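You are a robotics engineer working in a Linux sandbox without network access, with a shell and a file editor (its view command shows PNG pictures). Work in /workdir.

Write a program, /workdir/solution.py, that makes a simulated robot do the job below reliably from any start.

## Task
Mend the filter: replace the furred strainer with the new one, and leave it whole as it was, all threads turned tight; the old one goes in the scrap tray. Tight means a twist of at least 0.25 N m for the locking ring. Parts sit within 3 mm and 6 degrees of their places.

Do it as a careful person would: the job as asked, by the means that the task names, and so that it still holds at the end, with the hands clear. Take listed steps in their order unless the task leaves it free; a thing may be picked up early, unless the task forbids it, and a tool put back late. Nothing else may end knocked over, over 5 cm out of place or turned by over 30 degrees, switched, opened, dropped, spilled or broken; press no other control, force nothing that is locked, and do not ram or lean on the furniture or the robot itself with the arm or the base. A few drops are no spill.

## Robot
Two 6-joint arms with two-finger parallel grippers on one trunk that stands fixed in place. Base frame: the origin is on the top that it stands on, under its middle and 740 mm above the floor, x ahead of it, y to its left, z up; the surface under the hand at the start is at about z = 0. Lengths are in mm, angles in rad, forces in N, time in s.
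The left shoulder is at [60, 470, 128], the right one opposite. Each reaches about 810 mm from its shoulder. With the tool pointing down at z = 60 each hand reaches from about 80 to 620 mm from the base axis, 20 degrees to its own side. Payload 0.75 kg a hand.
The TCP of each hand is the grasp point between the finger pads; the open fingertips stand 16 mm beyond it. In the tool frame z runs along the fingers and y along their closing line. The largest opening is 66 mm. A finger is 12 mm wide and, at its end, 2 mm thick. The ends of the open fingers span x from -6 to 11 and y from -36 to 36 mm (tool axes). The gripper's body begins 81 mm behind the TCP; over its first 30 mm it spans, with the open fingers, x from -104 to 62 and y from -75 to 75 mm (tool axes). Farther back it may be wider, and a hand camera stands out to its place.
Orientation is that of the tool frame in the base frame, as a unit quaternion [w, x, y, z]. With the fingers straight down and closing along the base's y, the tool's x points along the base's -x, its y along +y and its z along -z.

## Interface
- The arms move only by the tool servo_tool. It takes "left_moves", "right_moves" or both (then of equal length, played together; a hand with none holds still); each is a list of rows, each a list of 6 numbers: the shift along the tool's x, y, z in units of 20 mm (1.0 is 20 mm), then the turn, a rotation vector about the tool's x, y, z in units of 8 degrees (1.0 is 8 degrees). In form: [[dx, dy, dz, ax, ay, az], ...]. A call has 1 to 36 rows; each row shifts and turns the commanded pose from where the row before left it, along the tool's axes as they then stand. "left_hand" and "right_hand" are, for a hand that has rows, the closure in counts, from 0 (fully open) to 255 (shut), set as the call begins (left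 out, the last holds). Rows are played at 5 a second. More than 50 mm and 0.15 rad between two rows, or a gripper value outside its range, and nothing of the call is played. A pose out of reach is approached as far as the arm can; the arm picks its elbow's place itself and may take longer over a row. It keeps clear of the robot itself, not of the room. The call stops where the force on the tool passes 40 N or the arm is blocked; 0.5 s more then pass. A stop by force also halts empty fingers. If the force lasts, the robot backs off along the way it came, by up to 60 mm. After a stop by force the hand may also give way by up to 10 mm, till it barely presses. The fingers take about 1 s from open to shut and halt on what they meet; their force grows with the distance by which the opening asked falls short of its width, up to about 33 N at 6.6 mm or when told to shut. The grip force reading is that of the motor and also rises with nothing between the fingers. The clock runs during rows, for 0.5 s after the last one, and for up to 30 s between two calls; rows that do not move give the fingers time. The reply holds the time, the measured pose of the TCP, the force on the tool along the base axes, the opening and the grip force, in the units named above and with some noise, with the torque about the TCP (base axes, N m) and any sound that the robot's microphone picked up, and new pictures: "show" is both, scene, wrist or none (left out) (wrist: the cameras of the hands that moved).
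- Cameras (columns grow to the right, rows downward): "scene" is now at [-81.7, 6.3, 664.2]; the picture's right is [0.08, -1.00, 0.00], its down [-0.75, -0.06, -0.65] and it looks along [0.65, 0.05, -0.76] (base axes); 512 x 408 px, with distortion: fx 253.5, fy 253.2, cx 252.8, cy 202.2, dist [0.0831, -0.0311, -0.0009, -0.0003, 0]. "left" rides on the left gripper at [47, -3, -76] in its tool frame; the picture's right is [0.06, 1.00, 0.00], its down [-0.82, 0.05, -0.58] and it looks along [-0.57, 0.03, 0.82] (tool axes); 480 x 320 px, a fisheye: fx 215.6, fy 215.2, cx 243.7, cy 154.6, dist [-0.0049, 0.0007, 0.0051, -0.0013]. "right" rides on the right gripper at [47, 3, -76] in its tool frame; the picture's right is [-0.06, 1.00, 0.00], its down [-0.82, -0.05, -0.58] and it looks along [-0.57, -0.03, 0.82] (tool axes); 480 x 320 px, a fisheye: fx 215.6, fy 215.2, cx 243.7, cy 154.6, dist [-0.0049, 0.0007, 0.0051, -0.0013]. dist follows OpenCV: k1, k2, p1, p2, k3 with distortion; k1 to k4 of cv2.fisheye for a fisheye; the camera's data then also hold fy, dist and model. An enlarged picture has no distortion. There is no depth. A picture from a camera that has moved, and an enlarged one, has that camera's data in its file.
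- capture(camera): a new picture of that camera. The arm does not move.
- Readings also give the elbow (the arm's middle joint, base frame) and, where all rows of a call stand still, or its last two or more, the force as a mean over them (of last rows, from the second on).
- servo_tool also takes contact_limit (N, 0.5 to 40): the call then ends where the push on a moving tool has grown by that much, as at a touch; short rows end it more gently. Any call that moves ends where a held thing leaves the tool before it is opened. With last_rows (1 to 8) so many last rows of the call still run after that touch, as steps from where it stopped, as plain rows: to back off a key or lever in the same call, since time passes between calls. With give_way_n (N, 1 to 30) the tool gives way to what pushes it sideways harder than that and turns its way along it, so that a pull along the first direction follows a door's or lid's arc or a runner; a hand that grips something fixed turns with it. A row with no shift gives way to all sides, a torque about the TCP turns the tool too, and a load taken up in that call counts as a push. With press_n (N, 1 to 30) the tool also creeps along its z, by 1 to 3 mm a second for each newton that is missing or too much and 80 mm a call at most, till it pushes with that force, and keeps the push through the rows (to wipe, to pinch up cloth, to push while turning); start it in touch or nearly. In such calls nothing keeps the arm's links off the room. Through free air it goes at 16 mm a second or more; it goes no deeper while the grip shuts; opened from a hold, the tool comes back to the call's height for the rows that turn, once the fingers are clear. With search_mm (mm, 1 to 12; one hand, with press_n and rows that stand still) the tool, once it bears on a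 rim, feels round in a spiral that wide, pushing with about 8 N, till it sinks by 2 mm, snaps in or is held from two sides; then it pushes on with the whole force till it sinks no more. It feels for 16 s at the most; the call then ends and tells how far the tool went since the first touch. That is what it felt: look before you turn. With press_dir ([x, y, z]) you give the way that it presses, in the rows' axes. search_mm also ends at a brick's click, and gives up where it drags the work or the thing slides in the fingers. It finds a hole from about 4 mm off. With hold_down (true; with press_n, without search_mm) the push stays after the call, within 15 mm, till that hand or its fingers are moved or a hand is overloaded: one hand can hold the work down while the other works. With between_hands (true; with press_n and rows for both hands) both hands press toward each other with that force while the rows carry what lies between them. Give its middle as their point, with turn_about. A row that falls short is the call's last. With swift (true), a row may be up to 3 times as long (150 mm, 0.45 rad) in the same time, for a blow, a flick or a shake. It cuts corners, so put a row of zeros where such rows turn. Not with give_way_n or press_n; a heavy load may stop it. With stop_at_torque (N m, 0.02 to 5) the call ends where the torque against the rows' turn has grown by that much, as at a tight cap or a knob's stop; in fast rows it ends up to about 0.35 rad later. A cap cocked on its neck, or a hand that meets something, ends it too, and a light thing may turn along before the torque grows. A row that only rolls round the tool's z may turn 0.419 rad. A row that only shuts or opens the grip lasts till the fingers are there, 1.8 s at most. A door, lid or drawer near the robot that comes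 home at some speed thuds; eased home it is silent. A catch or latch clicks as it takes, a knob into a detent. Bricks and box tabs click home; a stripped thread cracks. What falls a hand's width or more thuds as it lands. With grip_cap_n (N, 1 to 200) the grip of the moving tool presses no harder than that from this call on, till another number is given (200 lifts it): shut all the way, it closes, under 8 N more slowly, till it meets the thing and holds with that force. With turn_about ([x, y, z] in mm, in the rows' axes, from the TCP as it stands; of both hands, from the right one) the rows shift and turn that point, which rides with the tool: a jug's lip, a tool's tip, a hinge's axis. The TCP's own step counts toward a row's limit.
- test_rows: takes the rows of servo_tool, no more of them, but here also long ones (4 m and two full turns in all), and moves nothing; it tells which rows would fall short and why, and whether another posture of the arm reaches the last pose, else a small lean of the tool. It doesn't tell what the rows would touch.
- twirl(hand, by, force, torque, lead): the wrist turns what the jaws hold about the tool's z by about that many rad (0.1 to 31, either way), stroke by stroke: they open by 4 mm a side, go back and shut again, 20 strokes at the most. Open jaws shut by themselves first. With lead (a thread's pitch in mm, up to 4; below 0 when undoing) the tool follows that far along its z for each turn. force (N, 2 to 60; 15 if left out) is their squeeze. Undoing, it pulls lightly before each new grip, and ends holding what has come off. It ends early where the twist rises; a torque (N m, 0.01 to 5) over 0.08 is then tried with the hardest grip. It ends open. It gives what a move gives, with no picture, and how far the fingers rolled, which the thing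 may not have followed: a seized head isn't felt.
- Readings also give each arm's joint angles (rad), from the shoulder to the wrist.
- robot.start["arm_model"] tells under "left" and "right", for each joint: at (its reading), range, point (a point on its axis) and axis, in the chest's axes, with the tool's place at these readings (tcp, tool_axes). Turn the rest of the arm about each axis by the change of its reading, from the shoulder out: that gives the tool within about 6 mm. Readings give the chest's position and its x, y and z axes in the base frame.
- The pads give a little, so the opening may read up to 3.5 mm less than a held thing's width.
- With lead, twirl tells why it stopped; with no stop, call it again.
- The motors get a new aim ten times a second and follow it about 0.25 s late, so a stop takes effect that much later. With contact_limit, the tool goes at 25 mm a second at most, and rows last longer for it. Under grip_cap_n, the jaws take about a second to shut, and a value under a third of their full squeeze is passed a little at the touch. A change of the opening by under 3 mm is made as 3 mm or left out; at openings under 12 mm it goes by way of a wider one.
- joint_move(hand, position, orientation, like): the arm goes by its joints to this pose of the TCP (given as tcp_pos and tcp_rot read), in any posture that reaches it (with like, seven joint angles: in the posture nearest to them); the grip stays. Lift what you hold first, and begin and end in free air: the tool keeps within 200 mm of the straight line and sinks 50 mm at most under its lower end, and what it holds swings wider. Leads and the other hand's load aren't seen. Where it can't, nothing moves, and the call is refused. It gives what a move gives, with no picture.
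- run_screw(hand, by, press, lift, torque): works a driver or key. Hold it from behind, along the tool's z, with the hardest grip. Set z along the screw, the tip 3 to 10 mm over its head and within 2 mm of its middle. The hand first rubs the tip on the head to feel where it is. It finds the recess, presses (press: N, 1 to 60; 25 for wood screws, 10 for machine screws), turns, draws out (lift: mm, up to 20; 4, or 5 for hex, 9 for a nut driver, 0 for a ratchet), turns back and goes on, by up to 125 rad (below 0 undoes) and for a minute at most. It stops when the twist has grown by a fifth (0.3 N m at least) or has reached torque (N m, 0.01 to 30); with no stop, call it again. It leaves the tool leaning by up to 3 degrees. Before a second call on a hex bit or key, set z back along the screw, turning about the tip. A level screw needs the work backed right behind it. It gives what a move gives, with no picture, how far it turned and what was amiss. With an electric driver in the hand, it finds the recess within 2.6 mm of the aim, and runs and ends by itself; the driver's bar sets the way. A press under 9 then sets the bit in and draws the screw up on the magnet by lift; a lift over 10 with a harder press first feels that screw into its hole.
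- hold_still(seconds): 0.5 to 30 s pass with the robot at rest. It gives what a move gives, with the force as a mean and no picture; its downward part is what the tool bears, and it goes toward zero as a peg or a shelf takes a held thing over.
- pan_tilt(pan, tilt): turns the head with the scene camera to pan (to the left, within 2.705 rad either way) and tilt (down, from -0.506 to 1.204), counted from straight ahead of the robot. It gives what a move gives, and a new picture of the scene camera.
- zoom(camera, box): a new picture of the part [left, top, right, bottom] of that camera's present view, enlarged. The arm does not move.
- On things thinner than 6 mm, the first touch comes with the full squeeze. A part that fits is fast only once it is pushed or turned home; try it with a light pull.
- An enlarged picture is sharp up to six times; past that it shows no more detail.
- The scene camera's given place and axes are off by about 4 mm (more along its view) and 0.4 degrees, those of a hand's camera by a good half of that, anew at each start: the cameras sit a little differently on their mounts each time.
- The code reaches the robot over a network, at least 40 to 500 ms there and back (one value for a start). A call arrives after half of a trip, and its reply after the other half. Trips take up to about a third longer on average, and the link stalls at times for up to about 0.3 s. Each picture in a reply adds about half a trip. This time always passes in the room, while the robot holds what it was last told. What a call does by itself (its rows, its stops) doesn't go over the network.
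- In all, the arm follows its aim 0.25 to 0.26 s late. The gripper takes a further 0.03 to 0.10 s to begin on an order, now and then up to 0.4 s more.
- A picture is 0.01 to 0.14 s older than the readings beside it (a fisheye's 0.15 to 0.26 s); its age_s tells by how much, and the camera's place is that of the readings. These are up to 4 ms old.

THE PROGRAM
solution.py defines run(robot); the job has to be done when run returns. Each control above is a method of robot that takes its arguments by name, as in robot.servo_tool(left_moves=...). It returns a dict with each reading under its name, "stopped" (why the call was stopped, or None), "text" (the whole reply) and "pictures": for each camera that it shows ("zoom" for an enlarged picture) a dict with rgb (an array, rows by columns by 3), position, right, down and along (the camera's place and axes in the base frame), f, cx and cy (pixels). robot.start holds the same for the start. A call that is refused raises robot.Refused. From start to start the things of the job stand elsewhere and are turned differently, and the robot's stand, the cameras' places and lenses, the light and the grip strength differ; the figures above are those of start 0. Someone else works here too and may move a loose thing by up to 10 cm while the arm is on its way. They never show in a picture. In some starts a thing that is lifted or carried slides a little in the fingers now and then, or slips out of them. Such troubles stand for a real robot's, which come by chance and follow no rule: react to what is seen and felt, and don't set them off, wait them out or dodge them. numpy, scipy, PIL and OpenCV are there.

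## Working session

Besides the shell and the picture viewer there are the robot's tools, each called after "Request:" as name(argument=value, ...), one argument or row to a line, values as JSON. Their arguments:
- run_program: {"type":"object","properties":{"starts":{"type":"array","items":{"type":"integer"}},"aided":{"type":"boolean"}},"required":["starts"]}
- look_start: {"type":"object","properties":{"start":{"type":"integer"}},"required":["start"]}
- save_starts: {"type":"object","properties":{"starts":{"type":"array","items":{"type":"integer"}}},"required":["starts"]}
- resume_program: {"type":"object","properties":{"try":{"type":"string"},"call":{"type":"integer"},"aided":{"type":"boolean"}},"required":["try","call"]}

Start 0 reads:
clock: 0.0
left_tcp_pos: [266.5, 112.6, 298.4]
left_tcp_rot: [-0.006, 0.002, 1.0, 0.009]
left_contact_force: [-0.1, -0.9, 0.7]
left_moment: [0.03, 0.0, 0.02]
left_opening: 65.9
left_finger_force: 0.1
left_joint angles: [1.045, 0.251, 0.0, 1.0, 0.002, 1.913, 1.042]
left_elbow: [126.0, 356.0, 404.1]
right_tcp_pos: [309.7, -170.6, 293.1]
right_tcp_rot: [-0.008, -0.003, 1.0, -0.008]
right_contact_force: [-0.5, 0.1, -0.8]
right_moment: [-0.03, 0.02, 0.01]
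right_opening: 65.9
right_finger_force: 0.1
right_joint angles: [0.874, 0.154, 0.0, 1.157, 0.002, 1.854, 0.869]
right_elbow: [127.0, -389.9, 414.8]
chest position: [0.1, -0.1, 127.9]
chest axes: [[1.0, 0.0, 0.0], [0.0, 1.0, 0.0], [0.0, 0.0, 1.0]]
head pan, tilt: [0.08, 0.859]
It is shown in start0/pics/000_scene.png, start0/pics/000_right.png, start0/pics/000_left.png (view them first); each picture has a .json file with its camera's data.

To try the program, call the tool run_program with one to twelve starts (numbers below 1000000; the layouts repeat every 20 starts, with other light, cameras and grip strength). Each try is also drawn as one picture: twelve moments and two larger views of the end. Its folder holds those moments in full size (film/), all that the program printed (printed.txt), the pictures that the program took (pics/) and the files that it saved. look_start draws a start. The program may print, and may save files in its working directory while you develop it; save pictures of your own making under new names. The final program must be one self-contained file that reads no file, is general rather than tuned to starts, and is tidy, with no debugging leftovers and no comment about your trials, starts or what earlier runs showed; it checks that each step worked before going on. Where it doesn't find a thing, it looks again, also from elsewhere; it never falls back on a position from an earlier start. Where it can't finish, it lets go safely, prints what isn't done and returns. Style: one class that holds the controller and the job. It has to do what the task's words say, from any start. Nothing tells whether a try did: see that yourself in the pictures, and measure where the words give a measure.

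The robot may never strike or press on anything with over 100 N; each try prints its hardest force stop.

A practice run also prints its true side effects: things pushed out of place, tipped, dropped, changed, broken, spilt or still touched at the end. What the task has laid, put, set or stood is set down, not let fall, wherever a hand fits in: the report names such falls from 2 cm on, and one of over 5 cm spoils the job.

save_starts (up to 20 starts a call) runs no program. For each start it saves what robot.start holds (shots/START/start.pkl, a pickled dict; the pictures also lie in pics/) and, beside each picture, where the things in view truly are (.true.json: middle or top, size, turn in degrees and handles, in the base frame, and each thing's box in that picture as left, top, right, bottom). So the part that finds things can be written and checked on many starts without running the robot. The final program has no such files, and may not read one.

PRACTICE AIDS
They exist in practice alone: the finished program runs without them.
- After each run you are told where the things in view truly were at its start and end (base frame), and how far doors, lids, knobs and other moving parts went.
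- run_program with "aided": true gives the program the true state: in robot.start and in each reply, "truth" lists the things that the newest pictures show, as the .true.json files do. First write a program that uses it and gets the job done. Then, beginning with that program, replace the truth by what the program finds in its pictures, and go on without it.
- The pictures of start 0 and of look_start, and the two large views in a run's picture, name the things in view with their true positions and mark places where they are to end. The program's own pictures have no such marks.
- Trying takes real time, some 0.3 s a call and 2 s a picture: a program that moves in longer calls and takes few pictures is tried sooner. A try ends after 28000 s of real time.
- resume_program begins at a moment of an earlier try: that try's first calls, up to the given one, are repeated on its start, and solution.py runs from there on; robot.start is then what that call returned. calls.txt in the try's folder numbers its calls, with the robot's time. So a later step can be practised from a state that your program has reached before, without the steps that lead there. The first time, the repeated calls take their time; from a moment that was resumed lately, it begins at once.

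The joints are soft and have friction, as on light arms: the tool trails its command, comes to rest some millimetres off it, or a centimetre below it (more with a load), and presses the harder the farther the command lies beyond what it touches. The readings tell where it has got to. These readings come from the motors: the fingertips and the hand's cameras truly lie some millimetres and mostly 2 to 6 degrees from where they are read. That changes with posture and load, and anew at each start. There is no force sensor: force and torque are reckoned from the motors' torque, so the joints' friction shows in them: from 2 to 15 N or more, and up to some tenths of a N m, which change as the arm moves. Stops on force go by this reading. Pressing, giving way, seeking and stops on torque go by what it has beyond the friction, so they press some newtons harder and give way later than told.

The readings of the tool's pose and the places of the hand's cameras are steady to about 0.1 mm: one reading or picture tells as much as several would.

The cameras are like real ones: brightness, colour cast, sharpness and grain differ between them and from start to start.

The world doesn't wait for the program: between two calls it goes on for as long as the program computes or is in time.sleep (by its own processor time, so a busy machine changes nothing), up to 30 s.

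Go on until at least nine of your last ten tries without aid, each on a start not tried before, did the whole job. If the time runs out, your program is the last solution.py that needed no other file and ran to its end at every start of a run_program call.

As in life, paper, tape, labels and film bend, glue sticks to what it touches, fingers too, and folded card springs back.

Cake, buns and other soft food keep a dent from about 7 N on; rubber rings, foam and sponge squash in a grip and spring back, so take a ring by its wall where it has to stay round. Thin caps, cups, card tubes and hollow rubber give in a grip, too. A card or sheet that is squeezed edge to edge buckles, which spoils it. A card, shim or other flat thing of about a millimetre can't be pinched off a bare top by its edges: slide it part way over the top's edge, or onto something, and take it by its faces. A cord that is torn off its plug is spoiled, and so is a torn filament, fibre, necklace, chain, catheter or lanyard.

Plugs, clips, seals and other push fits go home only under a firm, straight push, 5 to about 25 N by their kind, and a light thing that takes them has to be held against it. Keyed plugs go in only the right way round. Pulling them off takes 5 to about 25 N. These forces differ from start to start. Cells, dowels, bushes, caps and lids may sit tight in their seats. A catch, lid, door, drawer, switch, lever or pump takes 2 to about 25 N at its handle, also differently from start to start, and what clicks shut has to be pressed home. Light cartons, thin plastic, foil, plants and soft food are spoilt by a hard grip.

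```bash
cd /workdir; ls -laR . | head -50; cat start0/pics/*.json; nproc; free -g; python3 -V; pip list 2>/dev/null
```

```text
.:
total 16
drwxr-xr-x  4 agent agent 4096 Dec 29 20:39 .
drwxr-xr-x 22 root  root  4096 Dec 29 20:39 ..
drwxr-xr-x  2 agent agent 4096 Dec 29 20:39 pics
drwxr-xr-x  3 agent agent 4096 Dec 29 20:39 start0

./pics:
total 8
drwxr-xr-x 2 agent agent 4096 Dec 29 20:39 .
drwxr-xr-x 4 agent agent 4096 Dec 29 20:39 ..

./start0:
total 12
drwxr-xr-x 3 agent agent 4096 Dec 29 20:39 .
drwxr-xr-x 4 agent agent 4096 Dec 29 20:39 ..
drwxr-xr-x 2 agent agent 4096 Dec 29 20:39 pics

./start0/pics:
total 812
drwxr-xr-x 2 agent agent   4096 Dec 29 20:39 .
drwxr-xr-x 3 agent agent   4096 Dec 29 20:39 ..
-rw-r--r-- 1 agent agent    268 Jan  1  1970 000_left.json
-rw-r--r-- 1 agent agent 263601 Jan  1  1970 000_left.png
-rw-r--r-- 1 agent agent    273 Jan  1  1970 000_right.json
-rw-r--r-- 1 agent agent 225778 Jan  1  1970 000_right.png
-rw-r--r-- 1 agent agent    272 Jan  1  1970 000_scene.json
-rw-r--r-- 1 agent agent 312722 Jan  1  1970 000_scene.png
{"position": [220.6, 109.0, 374.4], "right": [-0.054, 0.9984, 0.018], "down": [0.824, 0.0344, 0.5655], "along": [0.564, 0.0453, -0.8245], "f": 215.6, "cx": 243.7, "cy": 154.6, "fy": 215.2, "dist": [-0.0049, 0.0007, 0.0051, -0.0013], "model": "fisheye", "age_s": 0.227}{"position": [263.6, -166.1, 369.6], "right": [0.056, 0.9983, -0.0179], "down": [0.8258, -0.0363, 0.5628], "along": [0.5612, -0.0462, -0.8264], "f": 215.6, "cx": 243.7, "cy": 154.6, "fy": 215.2, "dist": [-0.0049, 0.0007, 0.0051, -0.0013], "model": "fisheye", "age_s": 0.17}{"position": [-81.7, 6.3, 664.2], "right": [0.0808, -0.9967, 0.0], "down": [-0.7549, -0.0612, -0.653], "along": [0.6509, 0.0528, -0.7574], "f": 253.5, "cx": 252.8, "cy": 202.2, "fy":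 253.2, "dist": [0.0831, -0.0311, -0.0009, -0.0003, 0], "model": "radial", "age_s": 0.092}2
               total        used        free      shared  buff/cache   available
Mem:               3           0           3           0           0           3
Swap:              0           0           0
Python 3.13.15
```

View /workdir/start0/pics/000_scene.png

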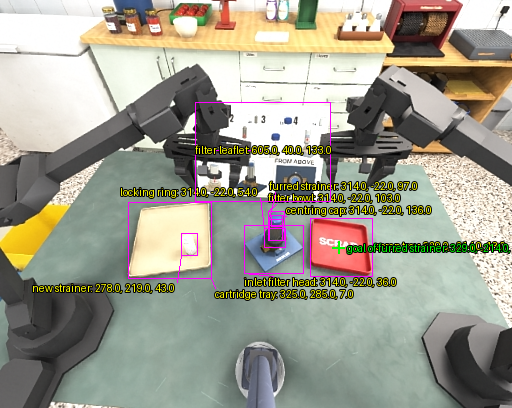

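View /workdir/start0/pics/000_right.png

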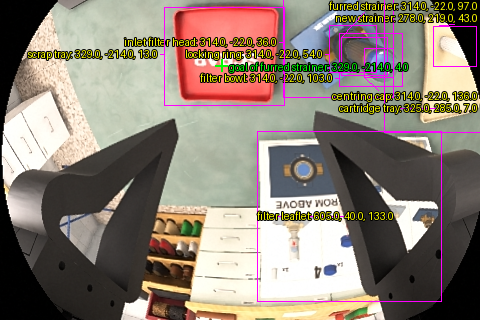

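View /workdir/start0/pics/000_left.png

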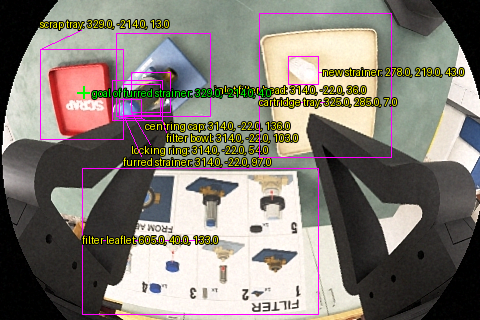

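Request:
save_starts(
  starts=[0,1,2,3,4,5,6,7,8,9,10,11,12,13,14,15,16,17,18,19],
)

```text
shots/0: start.pkl, pics/000_scene.true.json, pics/000_right.true.json, pics/000_left.true.json
shots/1: start.pkl, pics/000_scene.true.json, pics/000_right.true.json, pics/000_left.true.json
shots/2: start.pkl, pics/000_scene.true.json, pics/000_right.true.json, pics/000_left.true.json
shots/3: start.pkl, pics/000_scene.true.json, pics/000_right.true.json, pics/000_left.true.json
shots/4: start.pkl, pics/000_scene.true.json, pics/000_right.true.json, pics/000_left.true.json
shots/5: start.pkl, pics/000_scene.true.json, pics/000_right.true.json, pics/000_left.true.json
shots/6: start.pkl, pics/000_scene.true.json, pics/000_right.true.json, pics/000_left.true.json
shots/7: start.pkl, pics/000_scene.true.json, pics/000_right.true.json, pics/000_left.true.json
shots/8: start.pkl, pics/000_scene.true.json, pics/000_right.true.json, pics/000_left.true.json
shots/9: start.pkl, pics/000_scene.true.json, pics/000_right.true.json, pics/000_left.true.json
shots/10: start.pkl, pics/000_scene.true.json, pics/000_right.true.json, pics/000_left.true.json
shots/11: start.pkl, pics/000_scene.true.json, pics/000_right.true.json, pics/000_left.true.json
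shots/12: start.pkl, pics/000_scene.true.json, pics/000_right.true.json, pics/000_left.true.json
shots/13: start.pkl, pics/000_scene.true.json, pics/000_right.true.json, pics/000_left.true.json
shots/14: start.pkl, pics/000_scene.true.json, pics/000_right.true.json, pics/000_left.true.json
shots/15: start.pkl, pics/000_scene.true.json, pics/000_right.true.json, pics/000_left.true.json
shots/16: start.pkl, pics/000_scene.true.json, pics/000_right.true.json, pics/000_left.true.json
shots/17: start.pkl, pics/000_scene.true.json, pics/000_right.true.json, pics/000_left.true.json
shots/18: start.pkl, pics/000_scene.true.json, pics/000_right.true.json, pics/000_left.true.json
shots/19: start.pkl, pics/000_scene.true.json, pics/000_right.true.json, pics/000_left.true.json
```

```bash
cd /workdir; ls -R shots/0; cat shots/0/pics/000_scene.true.json; python3 -c "
import pickle
d=pickle.load(open('shots/0/start.pkl','rb'))
for k,v in d.items():
    if k=='pictures':
        for c,p in v.items(): print(c,{a:(b if a!='rgb' else b.shape) for a,b in p.items()})
    else: print(k,repr(v))
"; python3 -c "import numpy, scipy, cv2, PIL; print(numpy.__version__, scipy.__version__, cv2.__version__, PIL.__version__)"; python3 -c "import matplotlib; print(matplotlib.__version__)"; which gcc g++ cc
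```

```text
shots/0:
pics
start.pkl

shots/0/pics:
000_left.json
000_left.png
000_left.true.json
000_right.json
000_right.png
000_right.true.json
000_scene.json
000_scene.png
000_scene.true.json
{"time_s": 0.0, "things": [{"name": "inlet filter head", "centre": [314.0, -22.0, 36.0], "size": [140.0, 110.0, 71.0], "yaw": -52.0, "tilt": 0, "foot_top_z": [0.0, 71.0], "box": [244, 225, 303, 273]}, {"name": "new strainer", "centre": [278.0, 219.0, 43.0], "size": [30.0, 30.0, 78.0], "yaw": -78.0, "tilt": 0, "foot_top_z": [4.0, 82.0], "box": [181, 233, 197, 255]}, {"name": "centring cap", "centre": [314.0, -22.0, 136.0], "size": [26.0, 26.0, 15.0], "yaw": -52.0, "tilt": 0, "foot_top_z": [128.0, 143.0], "box": [271, 215, 282, 226]}, {"name": "filter bowl", "centre": [314.0, -22.0, 103.0], "size": [47.0, 47.0, 98.0], "yaw": -52.0, "tilt": 0, "foot_top_z": [54.0, 152.0], "box": [268, 211, 284, 240]}, {"name": "locking ring", "centre": [314.0, -22.0, 54.0], "size": [58.0, 58.0, 19.0], "yaw": -52.0, "tilt": 0, "foot_top_z": [45.0, 64.0], "box": [264, 228, 285, 247]}, {"name": "furred strainer", "centre": [314.0, -22.0, 97.0], "size": [30.0, 30.0, 78.0], "yaw": -52.0, "tilt": 0, "foot_top_z": [58.0, 136.0], "box": [269, 219, 282, 240]}, {"name": "scrap", "top": [329.0, -214.0, 4.0], "size": [154.0, 154.0], "yaw": -96.0}, {"name": "scrap tray", "centre": [329.0, -214.0, 13.0], "size": [160.0, 160.0, 25.0], "yaw": -96.0, "tilt": 0, "foot_top_z": [0.0, 25.0], "box": [310, 218, 372, 276]}, {"name": "cartridge tray", "centre": [325.0, 285.0, 7.0], "size": [220.0, 240.0, 14.0], "yaw": -78.0, "tilt": 0, "foot_top_z": [0.0, 14.0], "box": [128, 202, 211, 278]}, {"name": "filter leaflet", "centre": [605.0, 40.0, 133.0], "size": [420.0, 193.0, 265.0], "yaw": -90.0, "tilt": 0, "foot_top_z": [0.0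, 265.0], "box": [195, 102, 330, 201]}]}stopped None
text 'clock: 0.0\nleft_tcp_pos: [266.5, 112.6, 298.4]\nleft_tcp_rot: [-0.006, 0.002, 1.0, 0.009]\nleft_contact_force: [-0.1, -0.9, 0.7]\nleft_moment: [0.03, 0.0, 0.02]\nleft_opening: 65.9\nleft_finger_force: 0.1\nleft_joint angles: [1.045, 0.251, 0.0, 1.0, 0.002, 1.913, 1.042]\nleft_elbow: [126.0, 356.0, 404.1]\nright_tcp_pos: [309.7, -170.6, 293.1]\nright_tcp_rot: [-0.008, -0.003, 1.0, -0.008]\nright_contact_force: [-0.5, 0.1, -0.8]\nright_moment: [-0.03, 0.02, 0.01]\nright_opening: 65.9\nright_finger_force: 0.1\nright_joint angles: [0.874, 0.154, 0.0, 1.157, 0.002, 1.854, 0.869]\nright_elbow: [127.0, -389.9, 414.8]\nchest position: [0.1, -0.1, 127.9]\nchest axes: [[1.0, 0.0, 0.0], [0.0, 1.0, 0.0], [0.0, 0.0, 1.0]]\nhead pan, tilt: [0.08, 0.859]'
clock 0.0
left_tcp_pos [266.5, 112.6, 298.4]
left_tcp_rot [-0.006, 0.002, 1.0, 0.009]
left_contact_force [-0.1, -0.9, 0.7]
left_moment [0.03, 0.0, 0.02]
left_opening 65.9
left_finger_force 0.1
left_joint angles [1.045, 0.251, 0.0, 1.0, 0.002, 1.913, 1.042]
left_elbow [126.0, 356.0, 404.1]
right_tcp_pos [309.7, -170.6, 293.1]
right_tcp_rot [-0.008, -0.003, 1.0, -0.008]
right_contact_force [-0.5, 0.1, -0.8]
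right_moment [-0.03, 0.02, 0.01]
right_opening 65.9
right_finger_force 0.1
right_joint angles [0.874, 0.154, 0.0, 1.157, 0.002, 1.854, 0.869]
right_elbow [127.0, -389.9, 414.8]
chest position [0.1, -0.1, 127.9]
chest axes [[1.0, 0.0, 0.0], [0.0, 1.0, 0.0], [0.0, 0.0, 1.0]]
head pan, tilt [0.08, 0.859]
scene {'position': array([-81.7,   6.3, 664.2]), 'right': array([ 0.0808, -0.9967,  0.    ]), 'down': array([-0.7549, -0.0612, -0.653 ]), 'along': array([ 0.6509,  0.0528, -0.7574]), 'f': 253.5, 'cx': 252.8, 'cy': 202.2, 'fy': 253.2, 'dist': array([ 0.0831, -0.0311, -0.0009, -0.0003,  0.    ]), 'model': 'radial', 'age_s': 0.092, 'rgb': (408, 512, 3)}
right {'position': array([ 263.6, -166.1,  369.6]), 'right': array([ 0.056 ,  0.9983, -0.0179]), 'down': array([ 0.8258, -0.0363,  0.5628]), 'along': array([ 0.5612, -0.0462, -0.8264]), 'f': 215.6, 'cx': 243.7, 'cy': 154.6, 'fy': 215.2, 'dist': array([-0.0049,  0.0007,  0.0051, -0.0013]), 'model': 'fisheye', 'age_s': 0.17, 'rgb': (320, 480, 3)}
left {'position': array([220.6, 109. , 374.4]), 'right': array([-0.054 ,  0.9984,  0.018 ]), 'down': array([0.824 , 0.0344, 0.5655]), 'along': array([ 0.564 ,  0.0453, -0.8245]), 'f': 215.6, 'cx': 243.7, 'cy': 154.6, 'fy': 215.2, 'dist': array([-0.0049,  0.0007,  0.0051, -0.0013]), 'model': 'fisheye', 'age_s': 0.227, 'rgb': (320, 480, 3)}
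arm_model {'left': {'at': [1.04615, 0.25133, 0.00017, 0.9999, 0.00209, 1.91271, 1.04196], 'range': [[-3.05433, 3.05433], [-1.81514, 1.22173], [0.0, 0.0], [0.03491, 3.10669], [-3.05433, 3.05433], [-1.8326, 2.19911], [-3.05433, 3.05433]], 'point': [[60.0, 470.0, -48.0], [60.0, 470.0, 0.0], [60.0, 470.0, 0.0], [126.3, 355.5, 275.8], [221.4, 191.2, 338.6], [268.9, 109.0, 370.1], [267.6, 110.9, 265.3]], 'axis': [[0.0, 0.0, -1.0], [0.8655, 0.501, 0.0], [0.0, 0.0, 0.0], [0.8655, 0.501, 0.0], [-0.4756, 0.8216, -0.3142], [0.8658, 0.5004, -0.002], [0.0129, -0.0182, 0.9998]], 'slides': [False, False, False, False, False, False, False], 'tcp': [266.4, 112.7, 170.4], 'tool_axes': [[-0.9999, 0.004, 0.0122], [0.0042, 0.9998, 0.0182], [-0.0121, 0.0182, -0.9998]]}, 'right': {'at': [0.87476, 0.15289, 0.0, 1.1575, 0.00244, 1.85354, 0.86917], 'range': [[-3.05433, 3.05433], [-1.81514, 1.22173], [0.0, 0.0], [0.03491, 3.10669], [-3.05433, 3.05433], [-1.8326, 2.19911], [-3.05433, 3.05433]], 'point': [[60.0, -470.0, -48.0], [60.0, -470.0, 0.0], [60.0, -470.0, 0.0], [127.0, -389.8, 287.5], [250.9, -241.5, 339.0], [312.9, -167.3, 364.7], [311.2, -169.0, 260.0]], 'axis': [[0.0, 0.0, 1.0], [-0.7674, 0.6411, 0.0], [0.0, 0.0, 0.0], [-0.7674, 0.6411, 0.0], [0.6195, 0.7416, 0.2575], [-0.7678, 0.6406, 0.0023], [-0.0161, -0.0157, -0.9997]], 'slides': [False, False, False, False, False, False, False], 'tcp': [309.7, -170.4, 165.0], 'tool_axes': [[-0.9999, -0.0054, 0.0154], [-0.0057, 0.9999, -0.0156], [-0.0153, -0.0157, -0.9998]]}}
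2.3.5 1.16.1 4.12.0 12.3.0Traceback (most recent call last):
  File "<string>", line 1, in <module>
    import matplotlib; print(matplotlib.__version__)
    ^^^^^^^^^^^^^^^^^
ModuleNotFoundError: No module named 'matplotlib'
which: no gcc in (/usr/local/sbin:/usr/local/bin:/usr/sbin:/usr/bin:/sbin:/bin)
which: no g++ in (/usr/local/sbin:/usr/local/bin:/usr/sbin:/usr/bin:/sbin:/bin)
which: no cc in (/usr/local/sbin:/usr/local/bin:/usr/sbin:/usr/bin:/sbin:/bin)
```

```bash
cd /workdir; python3 -c "
import json
for s in range(20):
    d=json.load(open(f'shots/{s}/pics/000_scene.true.json'))
    print(s)
    for t in d['things']:
        if t['name']=='scrap': continue
        print('   ',t['name'],t.get('centre'),t.get('size'),t.get('yaw'),t.get('tilt'),t.get('foot_top_z'))
"
python3 -c "
from PIL import Image
import pickle
for k in range(0,20,6):
    W=Image.new('RGB',(512*3,408*2))
    for i,s in enumerate(range(k,min(k+6,20))):
        d=pickle.load(open(f'shots/{s}/start.pkl','rb'))
        W.paste(Image.fromarray(d['pictures']['scene']['rgb']),(512*(i%3),408*(i//3)))
    W.save(f'/tmp/m{k}.png')
"
```

```text
0
    inlet filter head [314.0, -22.0, 36.0] [140.0, 110.0, 71.0] -52.0 0 [0.0, 71.0]
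    new strainer [278.0, 219.0, 43.0] [30.0, 30.0, 78.0] -78.0 0 [4.0, 82.0]
    centring cap [314.0, -22.0, 136.0] [26.0, 26.0, 15.0] -52.0 0 [128.0, 143.0]
    filter bowl [314.0, -22.0, 103.0] [47.0, 47.0, 98.0] -52.0 0 [54.0, 152.0]
    locking ring [314.0, -22.0, 54.0] [58.0, 58.0, 19.0] -52.0 0 [45.0, 64.0]
    furred strainer [314.0, -22.0, 97.0] [30.0, 30.0, 78.0] -52.0 0 [58.0, 136.0]
    scrap tray [329.0, -214.0, 13.0] [160.0, 160.0, 25.0] -96.0 0 [0.0, 25.0]
    cartridge tray [325.0, 285.0, 7.0] [220.0, 240.0, 14.0] -78.0 0 [0.0, 14.0]
    filter leaflet [605.0, 40.0, 133.0] [420.0, 193.0, 265.0] -90.0 0 [0.0, 265.0]
1
    inlet filter head [385.0, 1.0, 36.0] [140.0, 110.0, 71.0] -82.0 0 [0.0, 71.0]
    new strainer [278.0, 171.0, 43.0] [30.0, 30.0, 78.0] -74.0 0 [4.0, 82.0]
    centring cap [385.0, 1.0, 136.0] [26.0, 26.0, 15.0] -82.0 0 [128.0, 143.0]
    filter bowl [385.0, 1.0, 103.0] [47.0, 47.0, 98.0] -82.0 0 [54.0, 152.0]
    locking ring [385.0, 1.0, 54.0] [58.0, 58.0, 19.0] -82.0 0 [45.0, 64.0]
    furred strainer [385.0, 1.0, 97.0] [30.0, 30.0, 78.0] -82.0 0 [58.0, 136.0]
    scrap tray [322.0, -254.0, 13.0] [160.0, 160.0, 25.0] -110.0 0 [0.0, 25.0]
    cartridge tray [321.0, 240.0, 7.0] [220.0, 240.0, 14.0] -74.0 0 [0.0, 14.0]
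    filter leaflet [605.0, -10.0, 133.0] [420.0, 193.0, 265.0] -90.0 0 [0.0, 265.0]
2
    inlet filter head [298.0, 3.0, 36.0] [140.0, 110.0, 71.0] -53.0 0 [0.0, 71.0]
    new strainer [231.0, 206.0, 43.0] [30.0, 30.0, 78.0] -85.0 0 [4.0, 82.0]
    centring cap [298.0, 3.0, 136.0] [26.0, 26.0, 15.0] -53.0 0 [128.0, 143.0]
    filter bowl [298.0, 3.0, 103.0] [47.0, 47.0, 98.0] -53.0 0 [54.0, 152.0]
    locking ring [298.0, 3.0, 54.0] [58.0, 58.0, 19.0] -53.0 0 [45.0, 64.0]
    furred strainer [298.0, 3.0, 97.0] [30.0, 30.0, 78.0] -53.0 0 [58.0, 136.0]
    scrap tray [276.0, -231.0, 13.0] [160.0, 160.0, 25.0] -61.0 0 [0.0, 25.0]
    cartridge tray [286.0, 267.0, 7.0] [220.0, 240.0, 14.0] -85.0 0 [0.0, 14.0]
    filter leaflet [555.0, -10.0, 133.0] [420.0, 193.0, 265.0] -90.0 0 [0.0, 265.0]
3
    inlet filter head [401.0, 53.0, 36.0] [140.0, 110.0, 71.0] -124.0 0 [0.0, 71.0]
    new strainer [271.0, 253.0, 43.0] [30.0, 30.0, 78.0] -83.0 0 [4.0, 82.0]
    centring cap [401.0, 53.0, 136.0] [26.0, 26.0, 15.0] -124.0 0 [128.0, 143.0]
    filter bowl [401.0, 53.0, 103.0] [47.0, 47.0, 98.0] -124.0 0 [54.0, 152.0]
    locking ring [401.0, 53.0, 54.0] [58.0, 58.0, 19.0] -124.0 0 [45.0, 64.0]
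    furred strainer [401.0, 53.0, 97.0] [30.0, 30.0, 78.0] -124.0 0 [58.0, 136.0]
    scrap tray [333.0, -219.0, 13.0] [160.0, 160.0, 25.0] -84.0 0 [0.0, 25.0]
    cartridge tray [324.0, 315.0, 7.0] [220.0, 240.0, 14.0] -83.0 0 [0.0, 14.0]
    filter leaflet [611.0, 28.0, 133.0] [420.0, 193.0, 265.0] -90.0 0 [0.0, 265.0]
4
    inlet filter head [317.0, 53.0, 36.0] [140.0, 110.0, 71.0] -57.0 0 [0.0, 71.0]
    new strainer [227.0, 275.0, 43.0] [30.0, 30.0, 78.0] -102.0 0 [4.0, 82.0]
    centring cap [317.0, 53.0, 136.0] [26.0, 26.0, 15.0] -57.0 0 [128.0, 143.0]
    filter bowl [317.0, 53.0, 103.0] [47.0, 47.0, 98.0] -57.0 0 [54.0, 152.0]
    locking ring [317.0, 53.0, 54.0] [58.0, 58.0, 19.0] -57.0 0 [45.0, 64.0]
    furred strainer [317.0, 53.0, 97.0] [30.0, 30.0, 78.0] -57.0 0 [58.0, 136.0]
    cartridge tray [297.0, 316.0, 7.0] [220.0, 240.0, 14.0] -102.0 0 [0.0, 14.0]
    scrap tray [292.0, -218.0, 13.0] [160.0, 160.0, 25.0] -84.0 0 [0.0, 25.0]
    filter leaflet [555.0, 40.0, 133.0] [420.0, 193.0, 265.0] -90.0 0 [0.0, 265.0]
5
    inlet filter head [246.0, -78.0, 36.0] [140.0, 110.0, 71.0] -86.0 0 [0.0, 71.0]
    new strainer [270.0, 146.0, 43.0] [30.0, 30.0, 78.0] -83.0 0 [4.0, 82.0]
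    centring cap [246.0, -78.0, 136.0] [26.0, 26.0, 15.0] -86.0 0 [128.0, 143.0]
    filter bowl [246.0, -78.0, 103.0] [47.0, 47.0, 98.0] -86.0 0 [54.0, 152.0]
    locking ring [246.0, -78.0, 54.0] [58.0, 58.0, 19.0] -86.0 0 [45.0, 64.0]
    furred strainer [246.0, -78.0, 97.0] [30.0, 30.0, 78.0] -86.0 0 [58.0, 136.0]
    scrap tray [326.0, -252.0, 13.0] [160.0, 160.0, 25.0] -93.0 0 [0.0, 25.0]
    cartridge tray [323.0, 207.0, 7.0] [220.0, 240.0, 14.0] -83.0 0 [0.0, 14.0]
    filter leaflet [604.0, -8.0, 133.0] [420.0, 193.0, 265.0] -91.0 0 [0.0, 265.0]
6
    inlet filter head [272.0, -14.0, 36.0] [140.0, 110.0, 71.0] -104.0 0 [0.0, 71.0]
    new strainer [252.0, 274.0, 43.0] [30.0, 30.0, 78.0] -99.0 0 [4.0, 82.0]
    centring cap [272.0, -14.0, 136.0] [26.0, 26.0, 15.0] -104.0 0 [128.0, 143.0]
    filter bowl [272.0, -14.0, 103.0] [47.0, 47.0, 98.0] -104.0 0 [54.0, 152.0]
    locking ring [272.0, -14.0, 54.0] [58.0, 58.0, 19.0] -104.0 0 [45.0, 64.0]
    furred strainer [272.0, -14.0, 97.0] [30.0, 30.0, 78.0] -104.0 0 [58.0, 136.0]
    scrap tray [337.0, -236.0, 13.0] [160.0, 160.0, 25.0] -90.0 0 [0.0, 25.0]
    cartridge tray [320.0, 319.0, 7.0] [220.0, 240.0, 14.0] -99.0 0 [0.0, 14.0]
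    filter leaflet [610.0, 48.0, 133.0] [420.0, 193.0, 265.0] -90.0 0 [0.0, 265.0]
7
    inlet filter head [294.0, -57.0, 36.0] [140.0, 110.0, 71.0] -60.0 0 [0.0, 71.0]
    new strainer [252.0, 110.0, 43.0] [30.0, 30.0, 78.0] -89.0 0 [4.0, 82.0]
    centring cap [294.0, -57.0, 136.0] [26.0, 26.0, 15.0] -60.0 0 [128.0, 143.0]
    filter bowl [294.0, -57.0, 103.0] [47.0, 47.0, 98.0] -60.0 0 [54.0, 152.0]
    locking ring [294.0, -57.0, 54.0] [58.0, 58.0, 19.0] -60.0 0 [45.0, 64.0]
    furred strainer [294.0, -57.0, 97.0] [30.0, 30.0, 78.0] -60.0 0 [58.0, 136.0]
    scrap tray [383.0, -345.0, 13.0] [160.0, 160.0, 25.0] -116.0 0 [0.0, 25.0]
    filter leaflet [605.0, -60.0, 133.0] [420.0, 193.0, 265.0] -90.0 0 [0.0, 265.0]
    cartridge tray [311.0, 165.0, 7.0] [220.0, 240.0, 14.0] -89.0 0 [0.0, 14.0]
8
    inlet filter head [157.0, -46.0, 36.0] [140.0, 110.0, 71.0] -63.0 0 [0.0, 71.0]
    new strainer [190.0, 232.0, 43.0] [30.0, 30.0, 78.0] -103.0 0 [4.0, 82.0]
    centring cap [157.0, -46.0, 136.0] [26.0, 26.0, 15.0] -63.0 0 [128.0, 143.0]
    filter bowl [157.0, -46.0, 103.0] [47.0, 47.0, 98.0] -63.0 0 [54.0, 152.0]
    locking ring [157.0, -46.0, 54.0] [58.0, 58.0, 19.0] -63.0 0 [45.0, 64.0]
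    furred strainer [157.0, -46.0, 97.0] [30.0, 30.0, 78.0] -63.0 0 [58.0, 136.0]
    scrap tray [326.0, -255.0, 13.0] [160.0, 160.0, 25.0] -85.0 0 [0.0, 25.0]
    cartridge tray [261.0, 272.0, 7.0] [220.0, 240.0, 14.0] -103.0 0 [0.0, 14.0]
    filter leaflet [556.0, -6.0, 133.0] [420.0, 193.0, 265.0] -89.0 0 [0.0, 265.0]
9
    inlet filter head [195.0, 42.0, 36.0] [140.0, 110.0, 71.0] -48.0 0 [0.0, 71.0]
    new strainer [301.0, 267.0, 43.0] [30.0, 30.0, 78.0] -91.0 0 [4.0, 82.0]
    centring cap [195.0, 42.0, 136.0] [26.0, 26.0, 15.0] -48.0 0 [128.0, 143.0]
    filter bowl [195.0, 42.0, 103.0] [47.0, 47.0, 98.0] -48.0 0 [54.0, 152.0]
    locking ring [195.0, 42.0, 54.0] [58.0, 58.0, 19.0] -48.0 0 [45.0, 64.0]
    furred strainer [195.0, 42.0, 97.0] [30.0, 30.0, 78.0] -48.0 0 [58.0, 136.0]
    cartridge tray [361.0, 322.0, 7.0] [220.0, 240.0, 14.0] -91.0 0 [0.0, 14.0]
    scrap tray [349.0, -160.0, 13.0] [160.0, 160.0, 25.0] -79.0 0 [0.0, 25.0]
    filter leaflet [605.0, 90.0, 133.0] [420.0, 193.0, 265.0] -90.0 0 [0.0, 265.0]
10
    inlet filter head [235.0, -56.0, 36.0] [140.0, 110.0, 71.0] -91.0 0 [0.0, 71.0]
    new strainer [202.0, 255.0, 43.0] [30.0, 30.0, 78.0] -116.0 0 [4.0, 82.0]
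    centring cap [235.0, -56.0, 136.0] [26.0, 26.0, 15.0] -91.0 0 [128.0, 143.0]
    filter bowl [235.0, -56.0, 103.0] [47.0, 47.0, 98.0] -91.0 0 [54.0, 152.0]
    locking ring [235.0, -56.0, 54.0] [58.0, 58.0, 19.0] -91.0 0 [45.0, 64.0]
    furred strainer [235.0, -56.0, 97.0] [30.0, 30.0, 78.0] -91.0 0 [58.0, 136.0]
    scrap tray [288.0, -253.0, 13.0] [160.0, 160.0, 25.0] -107.0 0 [0.0, 25.0]
    filter leaflet [555.0, -10.0, 133.0] [420.0, 193.0, 265.0] -90.0 0 [0.0, 265.0]
    cartridge tray [280.0, 278.0, 7.0] [220.0, 240.0, 14.0] -116.0 0 [0.0, 14.0]
11
    inlet filter head [345.0, 63.0, 36.0] [140.0, 110.0, 71.0] -6.0 0 [0.0, 71.0]
    new strainer [256.0, 295.0, 43.0] [30.0, 30.0, 78.0] -95.0 0 [4.0, 82.0]
    centring cap [345.0, 63.0, 136.0] [26.0, 26.0, 15.0] -6.0 0 [128.0, 143.0]
    filter bowl [345.0, 63.0, 103.0] [47.0, 47.0, 98.0] -6.0 0 [54.0, 152.0]
    locking ring [345.0, 63.0, 54.0] [58.0, 58.0, 19.0] -6.0 0 [45.0, 64.0]
    furred strainer [345.0, 63.0, 97.0] [30.0, 30.0, 78.0] -6.0 0 [58.0, 136.0]
    cartridge tray [321.0, 345.0, 7.0] [220.0, 240.0, 14.0] -95.0 0 [0.0, 14.0]
    scrap tray [320.0, -181.0, 13.0] [160.0, 160.0, 25.0] -60.0 0 [0.0, 25.0]
    filter leaflet [606.0, 107.0, 133.0] [420.0, 193.0, 265.0] -91.0 0 [0.0, 265.0]
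12
    inlet filter head [208.0, -27.0, 36.0] [140.0, 110.0, 71.0] -45.0 0 [0.0, 71.0]
    new strainer [230.0, 222.0, 43.0] [30.0, 30.0, 78.0] -90.0 0 [4.0, 82.0]
    centring cap [208.0, -27.0, 136.0] [26.0, 26.0, 15.0] -45.0 0 [128.0, 143.0]
    filter bowl [208.0, -27.0, 103.0] [47.0, 47.0, 98.0] -45.0 0 [54.0, 152.0]
    locking ring [208.0, -27.0, 54.0] [58.0, 58.0, 19.0] -45.0 0 [45.0, 64.0]
    furred strainer [208.0, -27.0, 97.0] [30.0, 30.0, 78.0] -45.0 0 [58.0, 136.0]
    scrap tray [320.0, -288.0, 13.0] [160.0, 160.0, 25.0] -118.0 0 [0.0, 25.0]
    filter leaflet [555.0, -15.0, 133.0] [420.0, 193.0, 265.0] -89.0 0 [0.0, 265.0]
    cartridge tray [290.0, 277.0, 7.0] [220.0, 240.0, 14.0] -90.0 0 [0.0, 14.0]
13
    inlet filter head [299.0, 115.0, 36.0] [140.0, 110.0, 71.0] -49.0 0 [0.0, 71.0]
    new strainer [276.0, 304.0, 43.0] [30.0, 30.0, 78.0] -78.0 0 [4.0, 82.0]
    centring cap [299.0, 115.0, 136.0] [26.0, 26.0, 15.0] -49.0 0 [128.0, 143.0]
    filter bowl [299.0, 115.0, 103.0] [47.0, 47.0, 98.0] -49.0 0 [54.0, 152.0]
    locking ring [299.0, 115.0, 54.0] [58.0, 58.0, 19.0] -49.0 0 [45.0, 64.0]
    furred strainer [299.0, 115.0, 97.0] [30.0, 30.0, 78.0] -49.0 0 [58.0, 136.0]
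    scrap tray [319.0, -147.0, 13.0] [160.0, 160.0, 25.0] -95.0 0 [0.0, 25.0]
    cartridge tray [323.0, 371.0, 7.0] [220.0, 240.0, 14.0] -78.0 0 [0.0, 14.0]
    filter leaflet [605.0, 90.0, 133.0] [420.0, 193.0, 265.0] -90.0 0 [0.0, 265.0]
14
    inlet filter head [273.0, -125.0, 36.0] [140.0, 110.0, 71.0] -112.0 0 [0.0, 71.0]
    new strainer [284.0, 88.0, 43.0] [30.0, 30.0, 78.0] -68.0 0 [4.0, 82.0]
    centring cap [273.0, -125.0, 136.0] [26.0, 26.0, 15.0] -112.0 0 [128.0, 143.0]
    filter bowl [273.0, -125.0, 103.0] [47.0, 47.0, 98.0] -112.0 0 [54.0, 152.0]
    locking ring [273.0, -125.0, 54.0] [58.0, 58.0, 19.0] -112.0 0 [45.0, 64.0]
    furred strainer [273.0, -125.0, 97.0] [30.0, 30.0, 78.0] -112.0 0 [58.0, 136.0]
    scrap tray [327.0, -321.0, 13.0] [160.0, 160.0, 25.0] -79.0 0 [0.0, 25.0]
    cartridge tray [319.0, 162.0, 7.0] [220.0, 240.0, 14.0] -68.0 0 [0.0, 14.0]
15
    inlet filter head [206.0, 20.0, 36.0] [140.0, 110.0, 71.0] -98.0 0 [0.0, 71.0]
    new strainer [243.0, 238.0, 43.0] [30.0, 30.0, 78.0] -82.0 0 [4.0, 82.0]
    centring cap [206.0, 20.0, 136.0] [26.0, 26.0, 15.0] -98.0 0 [128.0, 143.0]
    filter bowl [206.0, 20.0, 103.0] [47.0, 47.0, 98.0] -98.0 0 [54.0, 152.0]
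    locking ring [206.0, 20.0, 54.0] [58.0, 58.0, 19.0] -98.0 0 [45.0, 64.0]
    furred strainer [206.0, 20.0, 97.0] [30.0, 30.0, 78.0] -98.0 0 [58.0, 136.0]
    scrap tray [257.0, -192.0, 13.0] [160.0, 160.0, 25.0] -87.0 0 [0.0, 25.0]
    cartridge tray [294.0, 301.0, 7.0] [220.0, 240.0, 14.0] -82.0 0 [0.0, 14.0]
    filter leaflet [555.0, 111.0, 133.0] [420.0, 193.0, 265.0] -90.0 0 [0.0, 265.0]
16
    inlet filter head [253.0, 40.0, 36.0] [140.0, 110.0, 71.0] -36.0 0 [0.0, 71.0]
    new strainer [301.0, 225.0, 43.0] [30.0, 30.0, 78.0] -77.0 0 [4.0, 82.0]
    centring cap [253.0, 40.0, 136.0] [26.0, 26.0, 15.0] -36.0 0 [128.0, 143.0]
    filter bowl [253.0, 40.0, 103.0] [47.0, 47.0, 98.0] -36.0 0 [54.0, 152.0]
    locking ring [253.0, 40.0, 54.0] [58.0, 58.0, 19.0] -36.0 0 [45.0, 64.0]
    furred strainer [253.0, 40.0, 97.0] [30.0, 30.0, 78.0] -36.0 0 [58.0, 136.0]
    scrap tray [312.0, -198.0, 13.0] [160.0, 160.0, 25.0] -85.0 0 [0.0, 25.0]
    cartridge tray [347.0, 292.0, 7.0] [220.0, 240.0, 14.0] -77.0 0 [0.0, 14.0]
    filter leaflet [605.0, 40.0, 133.0] [420.0, 193.0, 265.0] -90.0 0 [0.0, 265.0]
17
    inlet filter head [209.0, 41.0, 36.0] [140.0, 110.0, 71.0] -78.0 0 [0.0, 71.0]
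    new strainer [254.0, 271.0, 43.0] [30.0, 30.0, 78.0] -100.0 0 [4.0, 82.0]
    centring cap [209.0, 41.0, 136.0] [26.0, 26.0, 15.0] -78.0 0 [128.0, 143.0]
    filter bowl [209.0, 41.0, 103.0] [47.0, 47.0, 98.0] -78.0 0 [54.0, 152.0]
    locking ring [209.0, 41.0, 54.0] [58.0, 58.0, 19.0] -78.0 0 [45.0, 64.0]
    furred strainer [209.0, 41.0, 97.0] [30.0, 30.0, 78.0] -78.0 0 [58.0, 136.0]
    cartridge tray [322.0, 315.0, 7.0] [220.0, 240.0, 14.0] -100.0 0 [0.0, 14.0]
    scrap tray [351.0, -245.0, 13.0] [160.0, 160.0, 25.0] -116.0 0 [0.0, 25.0]
    filter leaflet [605.0, 40.0, 133.0] [420.0, 193.0, 265.0] -90.0 0 [0.0, 265.0]
18
    inlet filter head [378.0, 32.0, 36.0] [140.0, 110.0, 71.0] -62.0 0 [0.0, 71.0]
    new strainer [268.0, 221.0, 43.0] [30.0, 30.0, 78.0] -78.0 0 [4.0, 82.0]
    centring cap [378.0, 32.0, 136.0] [26.0, 26.0, 15.0] -62.0 0 [128.0, 143.0]
    filter bowl [378.0, 32.0, 103.0] [47.0, 47.0, 98.0] -62.0 0 [54.0, 152.0]
    locking ring [378.0, 32.0, 54.0] [58.0, 58.0, 19.0] -62.0 0 [45.0, 64.0]
    furred strainer [378.0, 32.0, 97.0] [30.0, 30.0, 78.0] -62.0 0 [58.0, 136.0]
    cartridge tray [316.0, 287.0, 7.0] [220.0, 240.0, 14.0] -78.0 0 [0.0, 14.0]
    scrap tray [375.0, -191.0, 13.0] [160.0, 160.0, 25.0] -61.0 0 [0.0, 25.0]
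    filter leaflet [605.0, 40.0, 133.0] [420.0, 193.0, 265.0] -90.0 0 [0.0, 265.0]
19
    inlet filter head [396.0, 63.0, 36.0] [140.0, 110.0, 71.0] -120.0 0 [0.0, 71.0]
    new strainer [250.0, 289.0, 43.0] [30.0, 30.0, 78.0] -91.0 0 [4.0, 82.0]
    centring cap [396.0, 63.0, 136.0] [26.0, 26.0, 15.0] -120.0 0 [128.0, 143.0]
    filter bowl [396.0, 63.0, 103.0] [47.0, 47.0, 98.0] -120.0 0 [54.0, 152.0]
    locking ring [396.0, 63.0, 54.0] [58.0, 58.0, 19.0] -120.0 0 [45.0, 64.0]
    furred strainer [396.0, 63.0, 97.0] [30.0, 30.0, 78.0] -120.0 0 [58.0, 136.0]
    scrap tray [345.0, -163.0, 13.0] [160.0, 160.0, 25.0] -112.0 0 [0.0, 25.0]
    cartridge tray [311.0, 343.0, 7.0] [220.0, 240.0, 14.0] -91.0 0 [0.0, 14.0]
    filter leaflet [605.0, 90.0, 133.0] [420.0, 193.0, 265.0] -90.0 0 [0.0, 265.0]
```

View /tmp/m0.png

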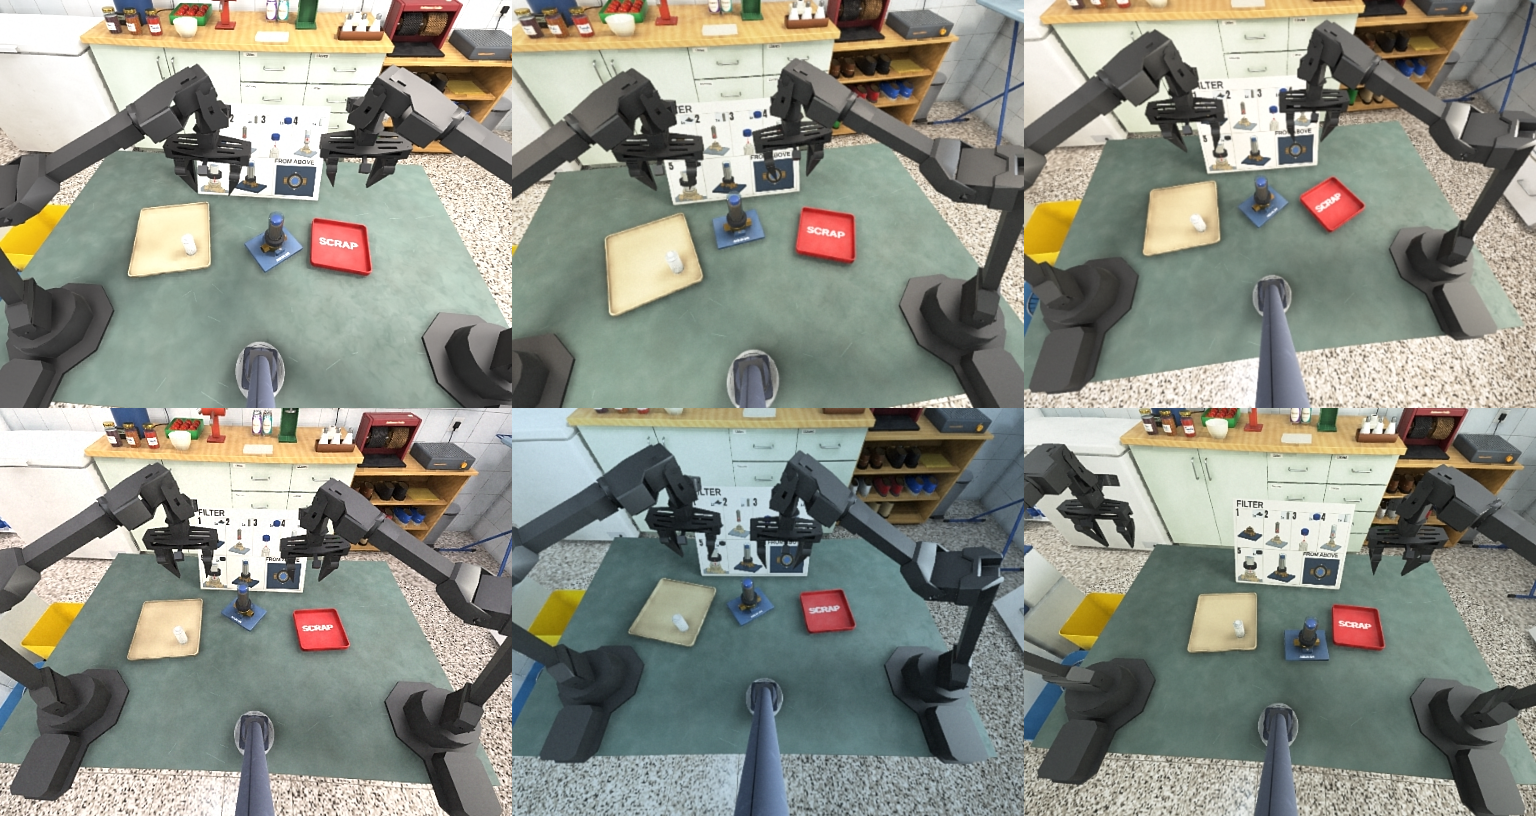

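```bash
cd /workdir; cat > solution.py <<'EOF'
import numpy as np, pickle
from scipy.spatial.transform import Rotation as Rot
def run(robot):
    s=robot.start
    print({k:v for k,v in s.items() if k not in('pictures','text','arm_model','scene','left','right')})
    r=robot.servo_tool(left_moves=[[0,1.5,0,0,0,0]]*8,right_moves=[[0,-1.5,0,0,0,0]]*8,show='scene')
    print(r['text']); print(r.keys())
    r=robot.zoom(camera='scene',box=[190,95,340,210]); print(r['text']); print({k:v for k,v in r['pictures']['zoom'].items() if k!='rgb'}, r['pictures']['zoom']['rgb'].shape)
    r=robot.zoom(camera='scene',box=[190,100,270,160])
    r=robot.zoom(camera='scene',box=[255,100,335,160])
    r=robot.zoom(camera='scene',box=[190,145,270,205])
    r=robot.zoom(camera='scene',box=[255,145,335,205])
    r=robot.zoom(camera='scene',box=[235,205,315,275])
    r=robot.zoom(camera='scene',box=[150,215,230,275])
EOF
```

```text
(no output)
```

Request:
run_program(
  starts=[0],
  aided=true,
)

```text
start 0: the program ran to its end; ended at 6 s after 8 calls; force stops 0; side effects: none; picture: runs/002_start0/film.png
truly, at the start (base frame, mm): inlet filter head middle [314.0, -22.0, 36.0], turned -52.0 degrees; new strainer middle [278.0, 219.0, 43.0], turned -78.0 degrees; centring cap middle [314.0, -22.0, 136.0], turned -52.0 degrees; filter bowl middle [314.0, -22.0, 103.0], turned -52.0 degrees; locking ring middle [314.0, -22.0, 54.0], turned -52.0 degrees; furred strainer middle [314.0, -22.0, 97.0], turned -52.0 degrees; scrap top [329.0, -214.0, 4.0], turned -96.0 degrees; scrap tray middle [329.0, -214.0, 13.0], turned -96.0 degrees; cartridge tray middle [325.0, 285.0, 7.0], turned -78.0 degrees; filter leaflet middle [605.0, 40.0, 133.0], turned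 -90.0 degrees
truly, at the end (base frame, mm): inlet filter head middle [314.0, -22.0, 36.0], turned -52.0 degrees; new strainer middle [278.0, 219.0, 43.0], turned -78.0 degrees; centring cap middle [314.0, -22.0, 136.0], turned -52.0 degrees; filter bowl middle [314.0, -22.0, 103.0], turned -52.0 degrees; locking ring middle [314.0, -22.0, 54.0], turned -52.0 degrees; furred strainer middle [314.0, -22.0, 97.0], turned -52.0 degrees; scrap top [329.0, -214.0, 4.0], turned -96.0 degrees; cartridge tray middle [325.0, 285.0, 7.0], turned -78.0 degrees; scrap tray middle [329.0, -214.0, 13.0], turned -96.0 degrees
aw': -52.0, 'tilt': 0, 'foot_top_z': [54.0, 152.0]}, {'name': 'locking ring', 'centre': [314.0, -22.0, 54.0], 'size': [58.0, 58.0, 19.0], 'yaw': -52.0, 'tilt': 0, 'foot_top_z': [45.0, 64.0]}, {'name': 'furred strainer', 'centre': [314.0, -22.0, 97.0], 'size': [30.0, 30.0, 78.0], 'yaw': -52.0, 'tilt': 0, 'foot_top_z': [58.0, 136.0]}, {'name': 'scrap', 'top': [329.0, -214.0, 4.0], 'size': [154.0, 154.0], 'yaw': -96.0}, {'name': 'scrap tray', 'centre': [329.0, -214.0, 13.0], 'size': [160.0, 160.0, 25.0], 'yaw': -96.0, 'tilt': 0, 'foot_top_z': [0.0, 25.0]}, {'name': 'cartridge tray', 'centre': [325.0, 285.0, 7.0], 'size': [220.0, 240.0, 14.0], 'yaw': -78.0, 'tilt': 0, 'foot_top_z': [0.0, 14.0]}, {'name': 'filter leaflet', 'centre': [605.0, 40.0, 133.0], 'size': [420.0, 193.0, 265.0], 'yaw': -90.0, 'tilt': 0, 'foot_top_z': [0.0, 265.0]}]}
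clock: 2.4
left_tcp_pos: [268.9, 350.7, 303.0]
left_tcp_rot: [-0.006, 0.002, 1.0, 0.003]
left_contact_force: [1.9, -1.7, 2.5]
left_moment: [-0.04, -0.03, 0.07]
left_opening: 65.9
left_finger_force: 0.1
left_joint angles: [0.518, -0.351, 0.0, 1.679, 0.0, 1.831, 0.513]
left_elbow: [19.0, 492.8, 430.0]
right_tcp_pos: [312.4, -408.9, 296.2]
right_tcp_rot: [-0.007, -0.003, 1.0, 0.001]
right_contact_force: [3.4, 1.0, 1.9]
right_moment: [0.08, -0.06, -0.04]
right_opening: 65.9
right_finger_force: 0.1
right_joint angles: [0.234, -0.297, 0.0, 1.655, 0.005, 1.798, 0.229]
right_elbow: [29.9, -477.0, 432.1]
left joints allow a turn about the tool's z of: [3.491, -2.443]
right joints allow a turn about the tool's z of: [2.793, -3.142]
chest position: [0.1, -0.1, 127.9]
chest axes: [[1.0, 0.0, 0.0], [0.0, 1.0, 0.0], [0.0, 0.0, 1.0]]
head pan, tilt: [0.08, 0.859]
dict_keys(['stopped', 'text', 'clock', 'left_tcp_pos', 'left_tcp_rot', 'left_contact_force', 'left_moment', 'left_opening', 'left_finger_force', 'left_joint angles', 'left_elbow', 'right_tcp_pos', 'right_tcp_rot', 'right_contact_force', 'right_moment', 'right_opening', 'right_finger_force', 'right_joint angles', 'right_elbow', "left joints allow a turn about the tool's z of", "right joints allow a turn about the tool's z of", 'chest position', 'chest axes', 'head pan, tilt', 'truth', 'pictures'])
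3.44 times; it has an f, cx and cy of its own
{'position': array([-81.7,   6.3, 664.2]), 'right': array([ 0.0808, -0.9967,  0.    ]), 'down': array([-0.7549, -0.0612, -0.653 ]), 'along': array([ 0.6509,  0.0528, -0.7574]), 'f': 872.1, 'cx': 214.7, 'cy': 373.3, 'age_s': 0.108} (410, 512, 3)
```

```bash
cd /workdir; ls -R runs/002_start0; cat runs/002_start0/calls.txt; python3 -c "
from PIL import Image
import glob
fs=sorted(glob.glob('runs/002_start0/pics/*zoom*.png'))
print(fs)
W=Image.new('RGB',(1024,820))
for i,f in enumerate(fs[1:5]):
    W.paste(Image.open(f),(512*(i%2),410*(i//2)))
W.save('/tmp/a.png')
W=Image.new('RGB',(1536,512))
for i,f in enumerate([fs[0]]+fs[5:]):
    W.paste(Image.open(f),(512*(i),0))
W.save('/tmp/b.png')
"
```

```text
runs/002_start0:
calls.txt
film
film.png
pics
printed.txt
solution.py

runs/002_start0/film:
00_0s.png
01_0s.png
02_0s.png
03_2s.png
04_2s.png
05_2s.png
06_2s.png
07_2s.png
08_2s.png
09_6s.png
10_6s.png
11_6s.png

runs/002_start0/pics:
000_left.json
000_left.png
000_right.json
000_right.png
000_scene.json
000_scene.png
001_scene.json
001_scene.png
002_zoom.json
002_zoom.png
003_zoom.json
003_zoom.png
004_zoom.json
004_zoom.png
005_zoom.json
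005_zoom.png
006_zoom.json
006_zoom.png
007_zoom.json
007_zoom.png
008_zoom.json
008_zoom.png
1 2.4 s servo_tool
2 2.9 s zoom
3 3.4 s zoom
4 4.0 s zoom
5 4.5 s zoom
6 5.0 s zoom
7 5.6 s zoom
8 6.1 s zoom
['runs/002_start0/pics/002_zoom.png', 'runs/002_start0/pics/003_zoom.png', 'runs/002_start0/pics/004_zoom.png', 'runs/002_start0/pics/005_zoom.png', 'runs/002_start0/pics/006_zoom.png', 'runs/002_start0/pics/007_zoom.png', 'runs/002_start0/pics/008_zoom.png']
```

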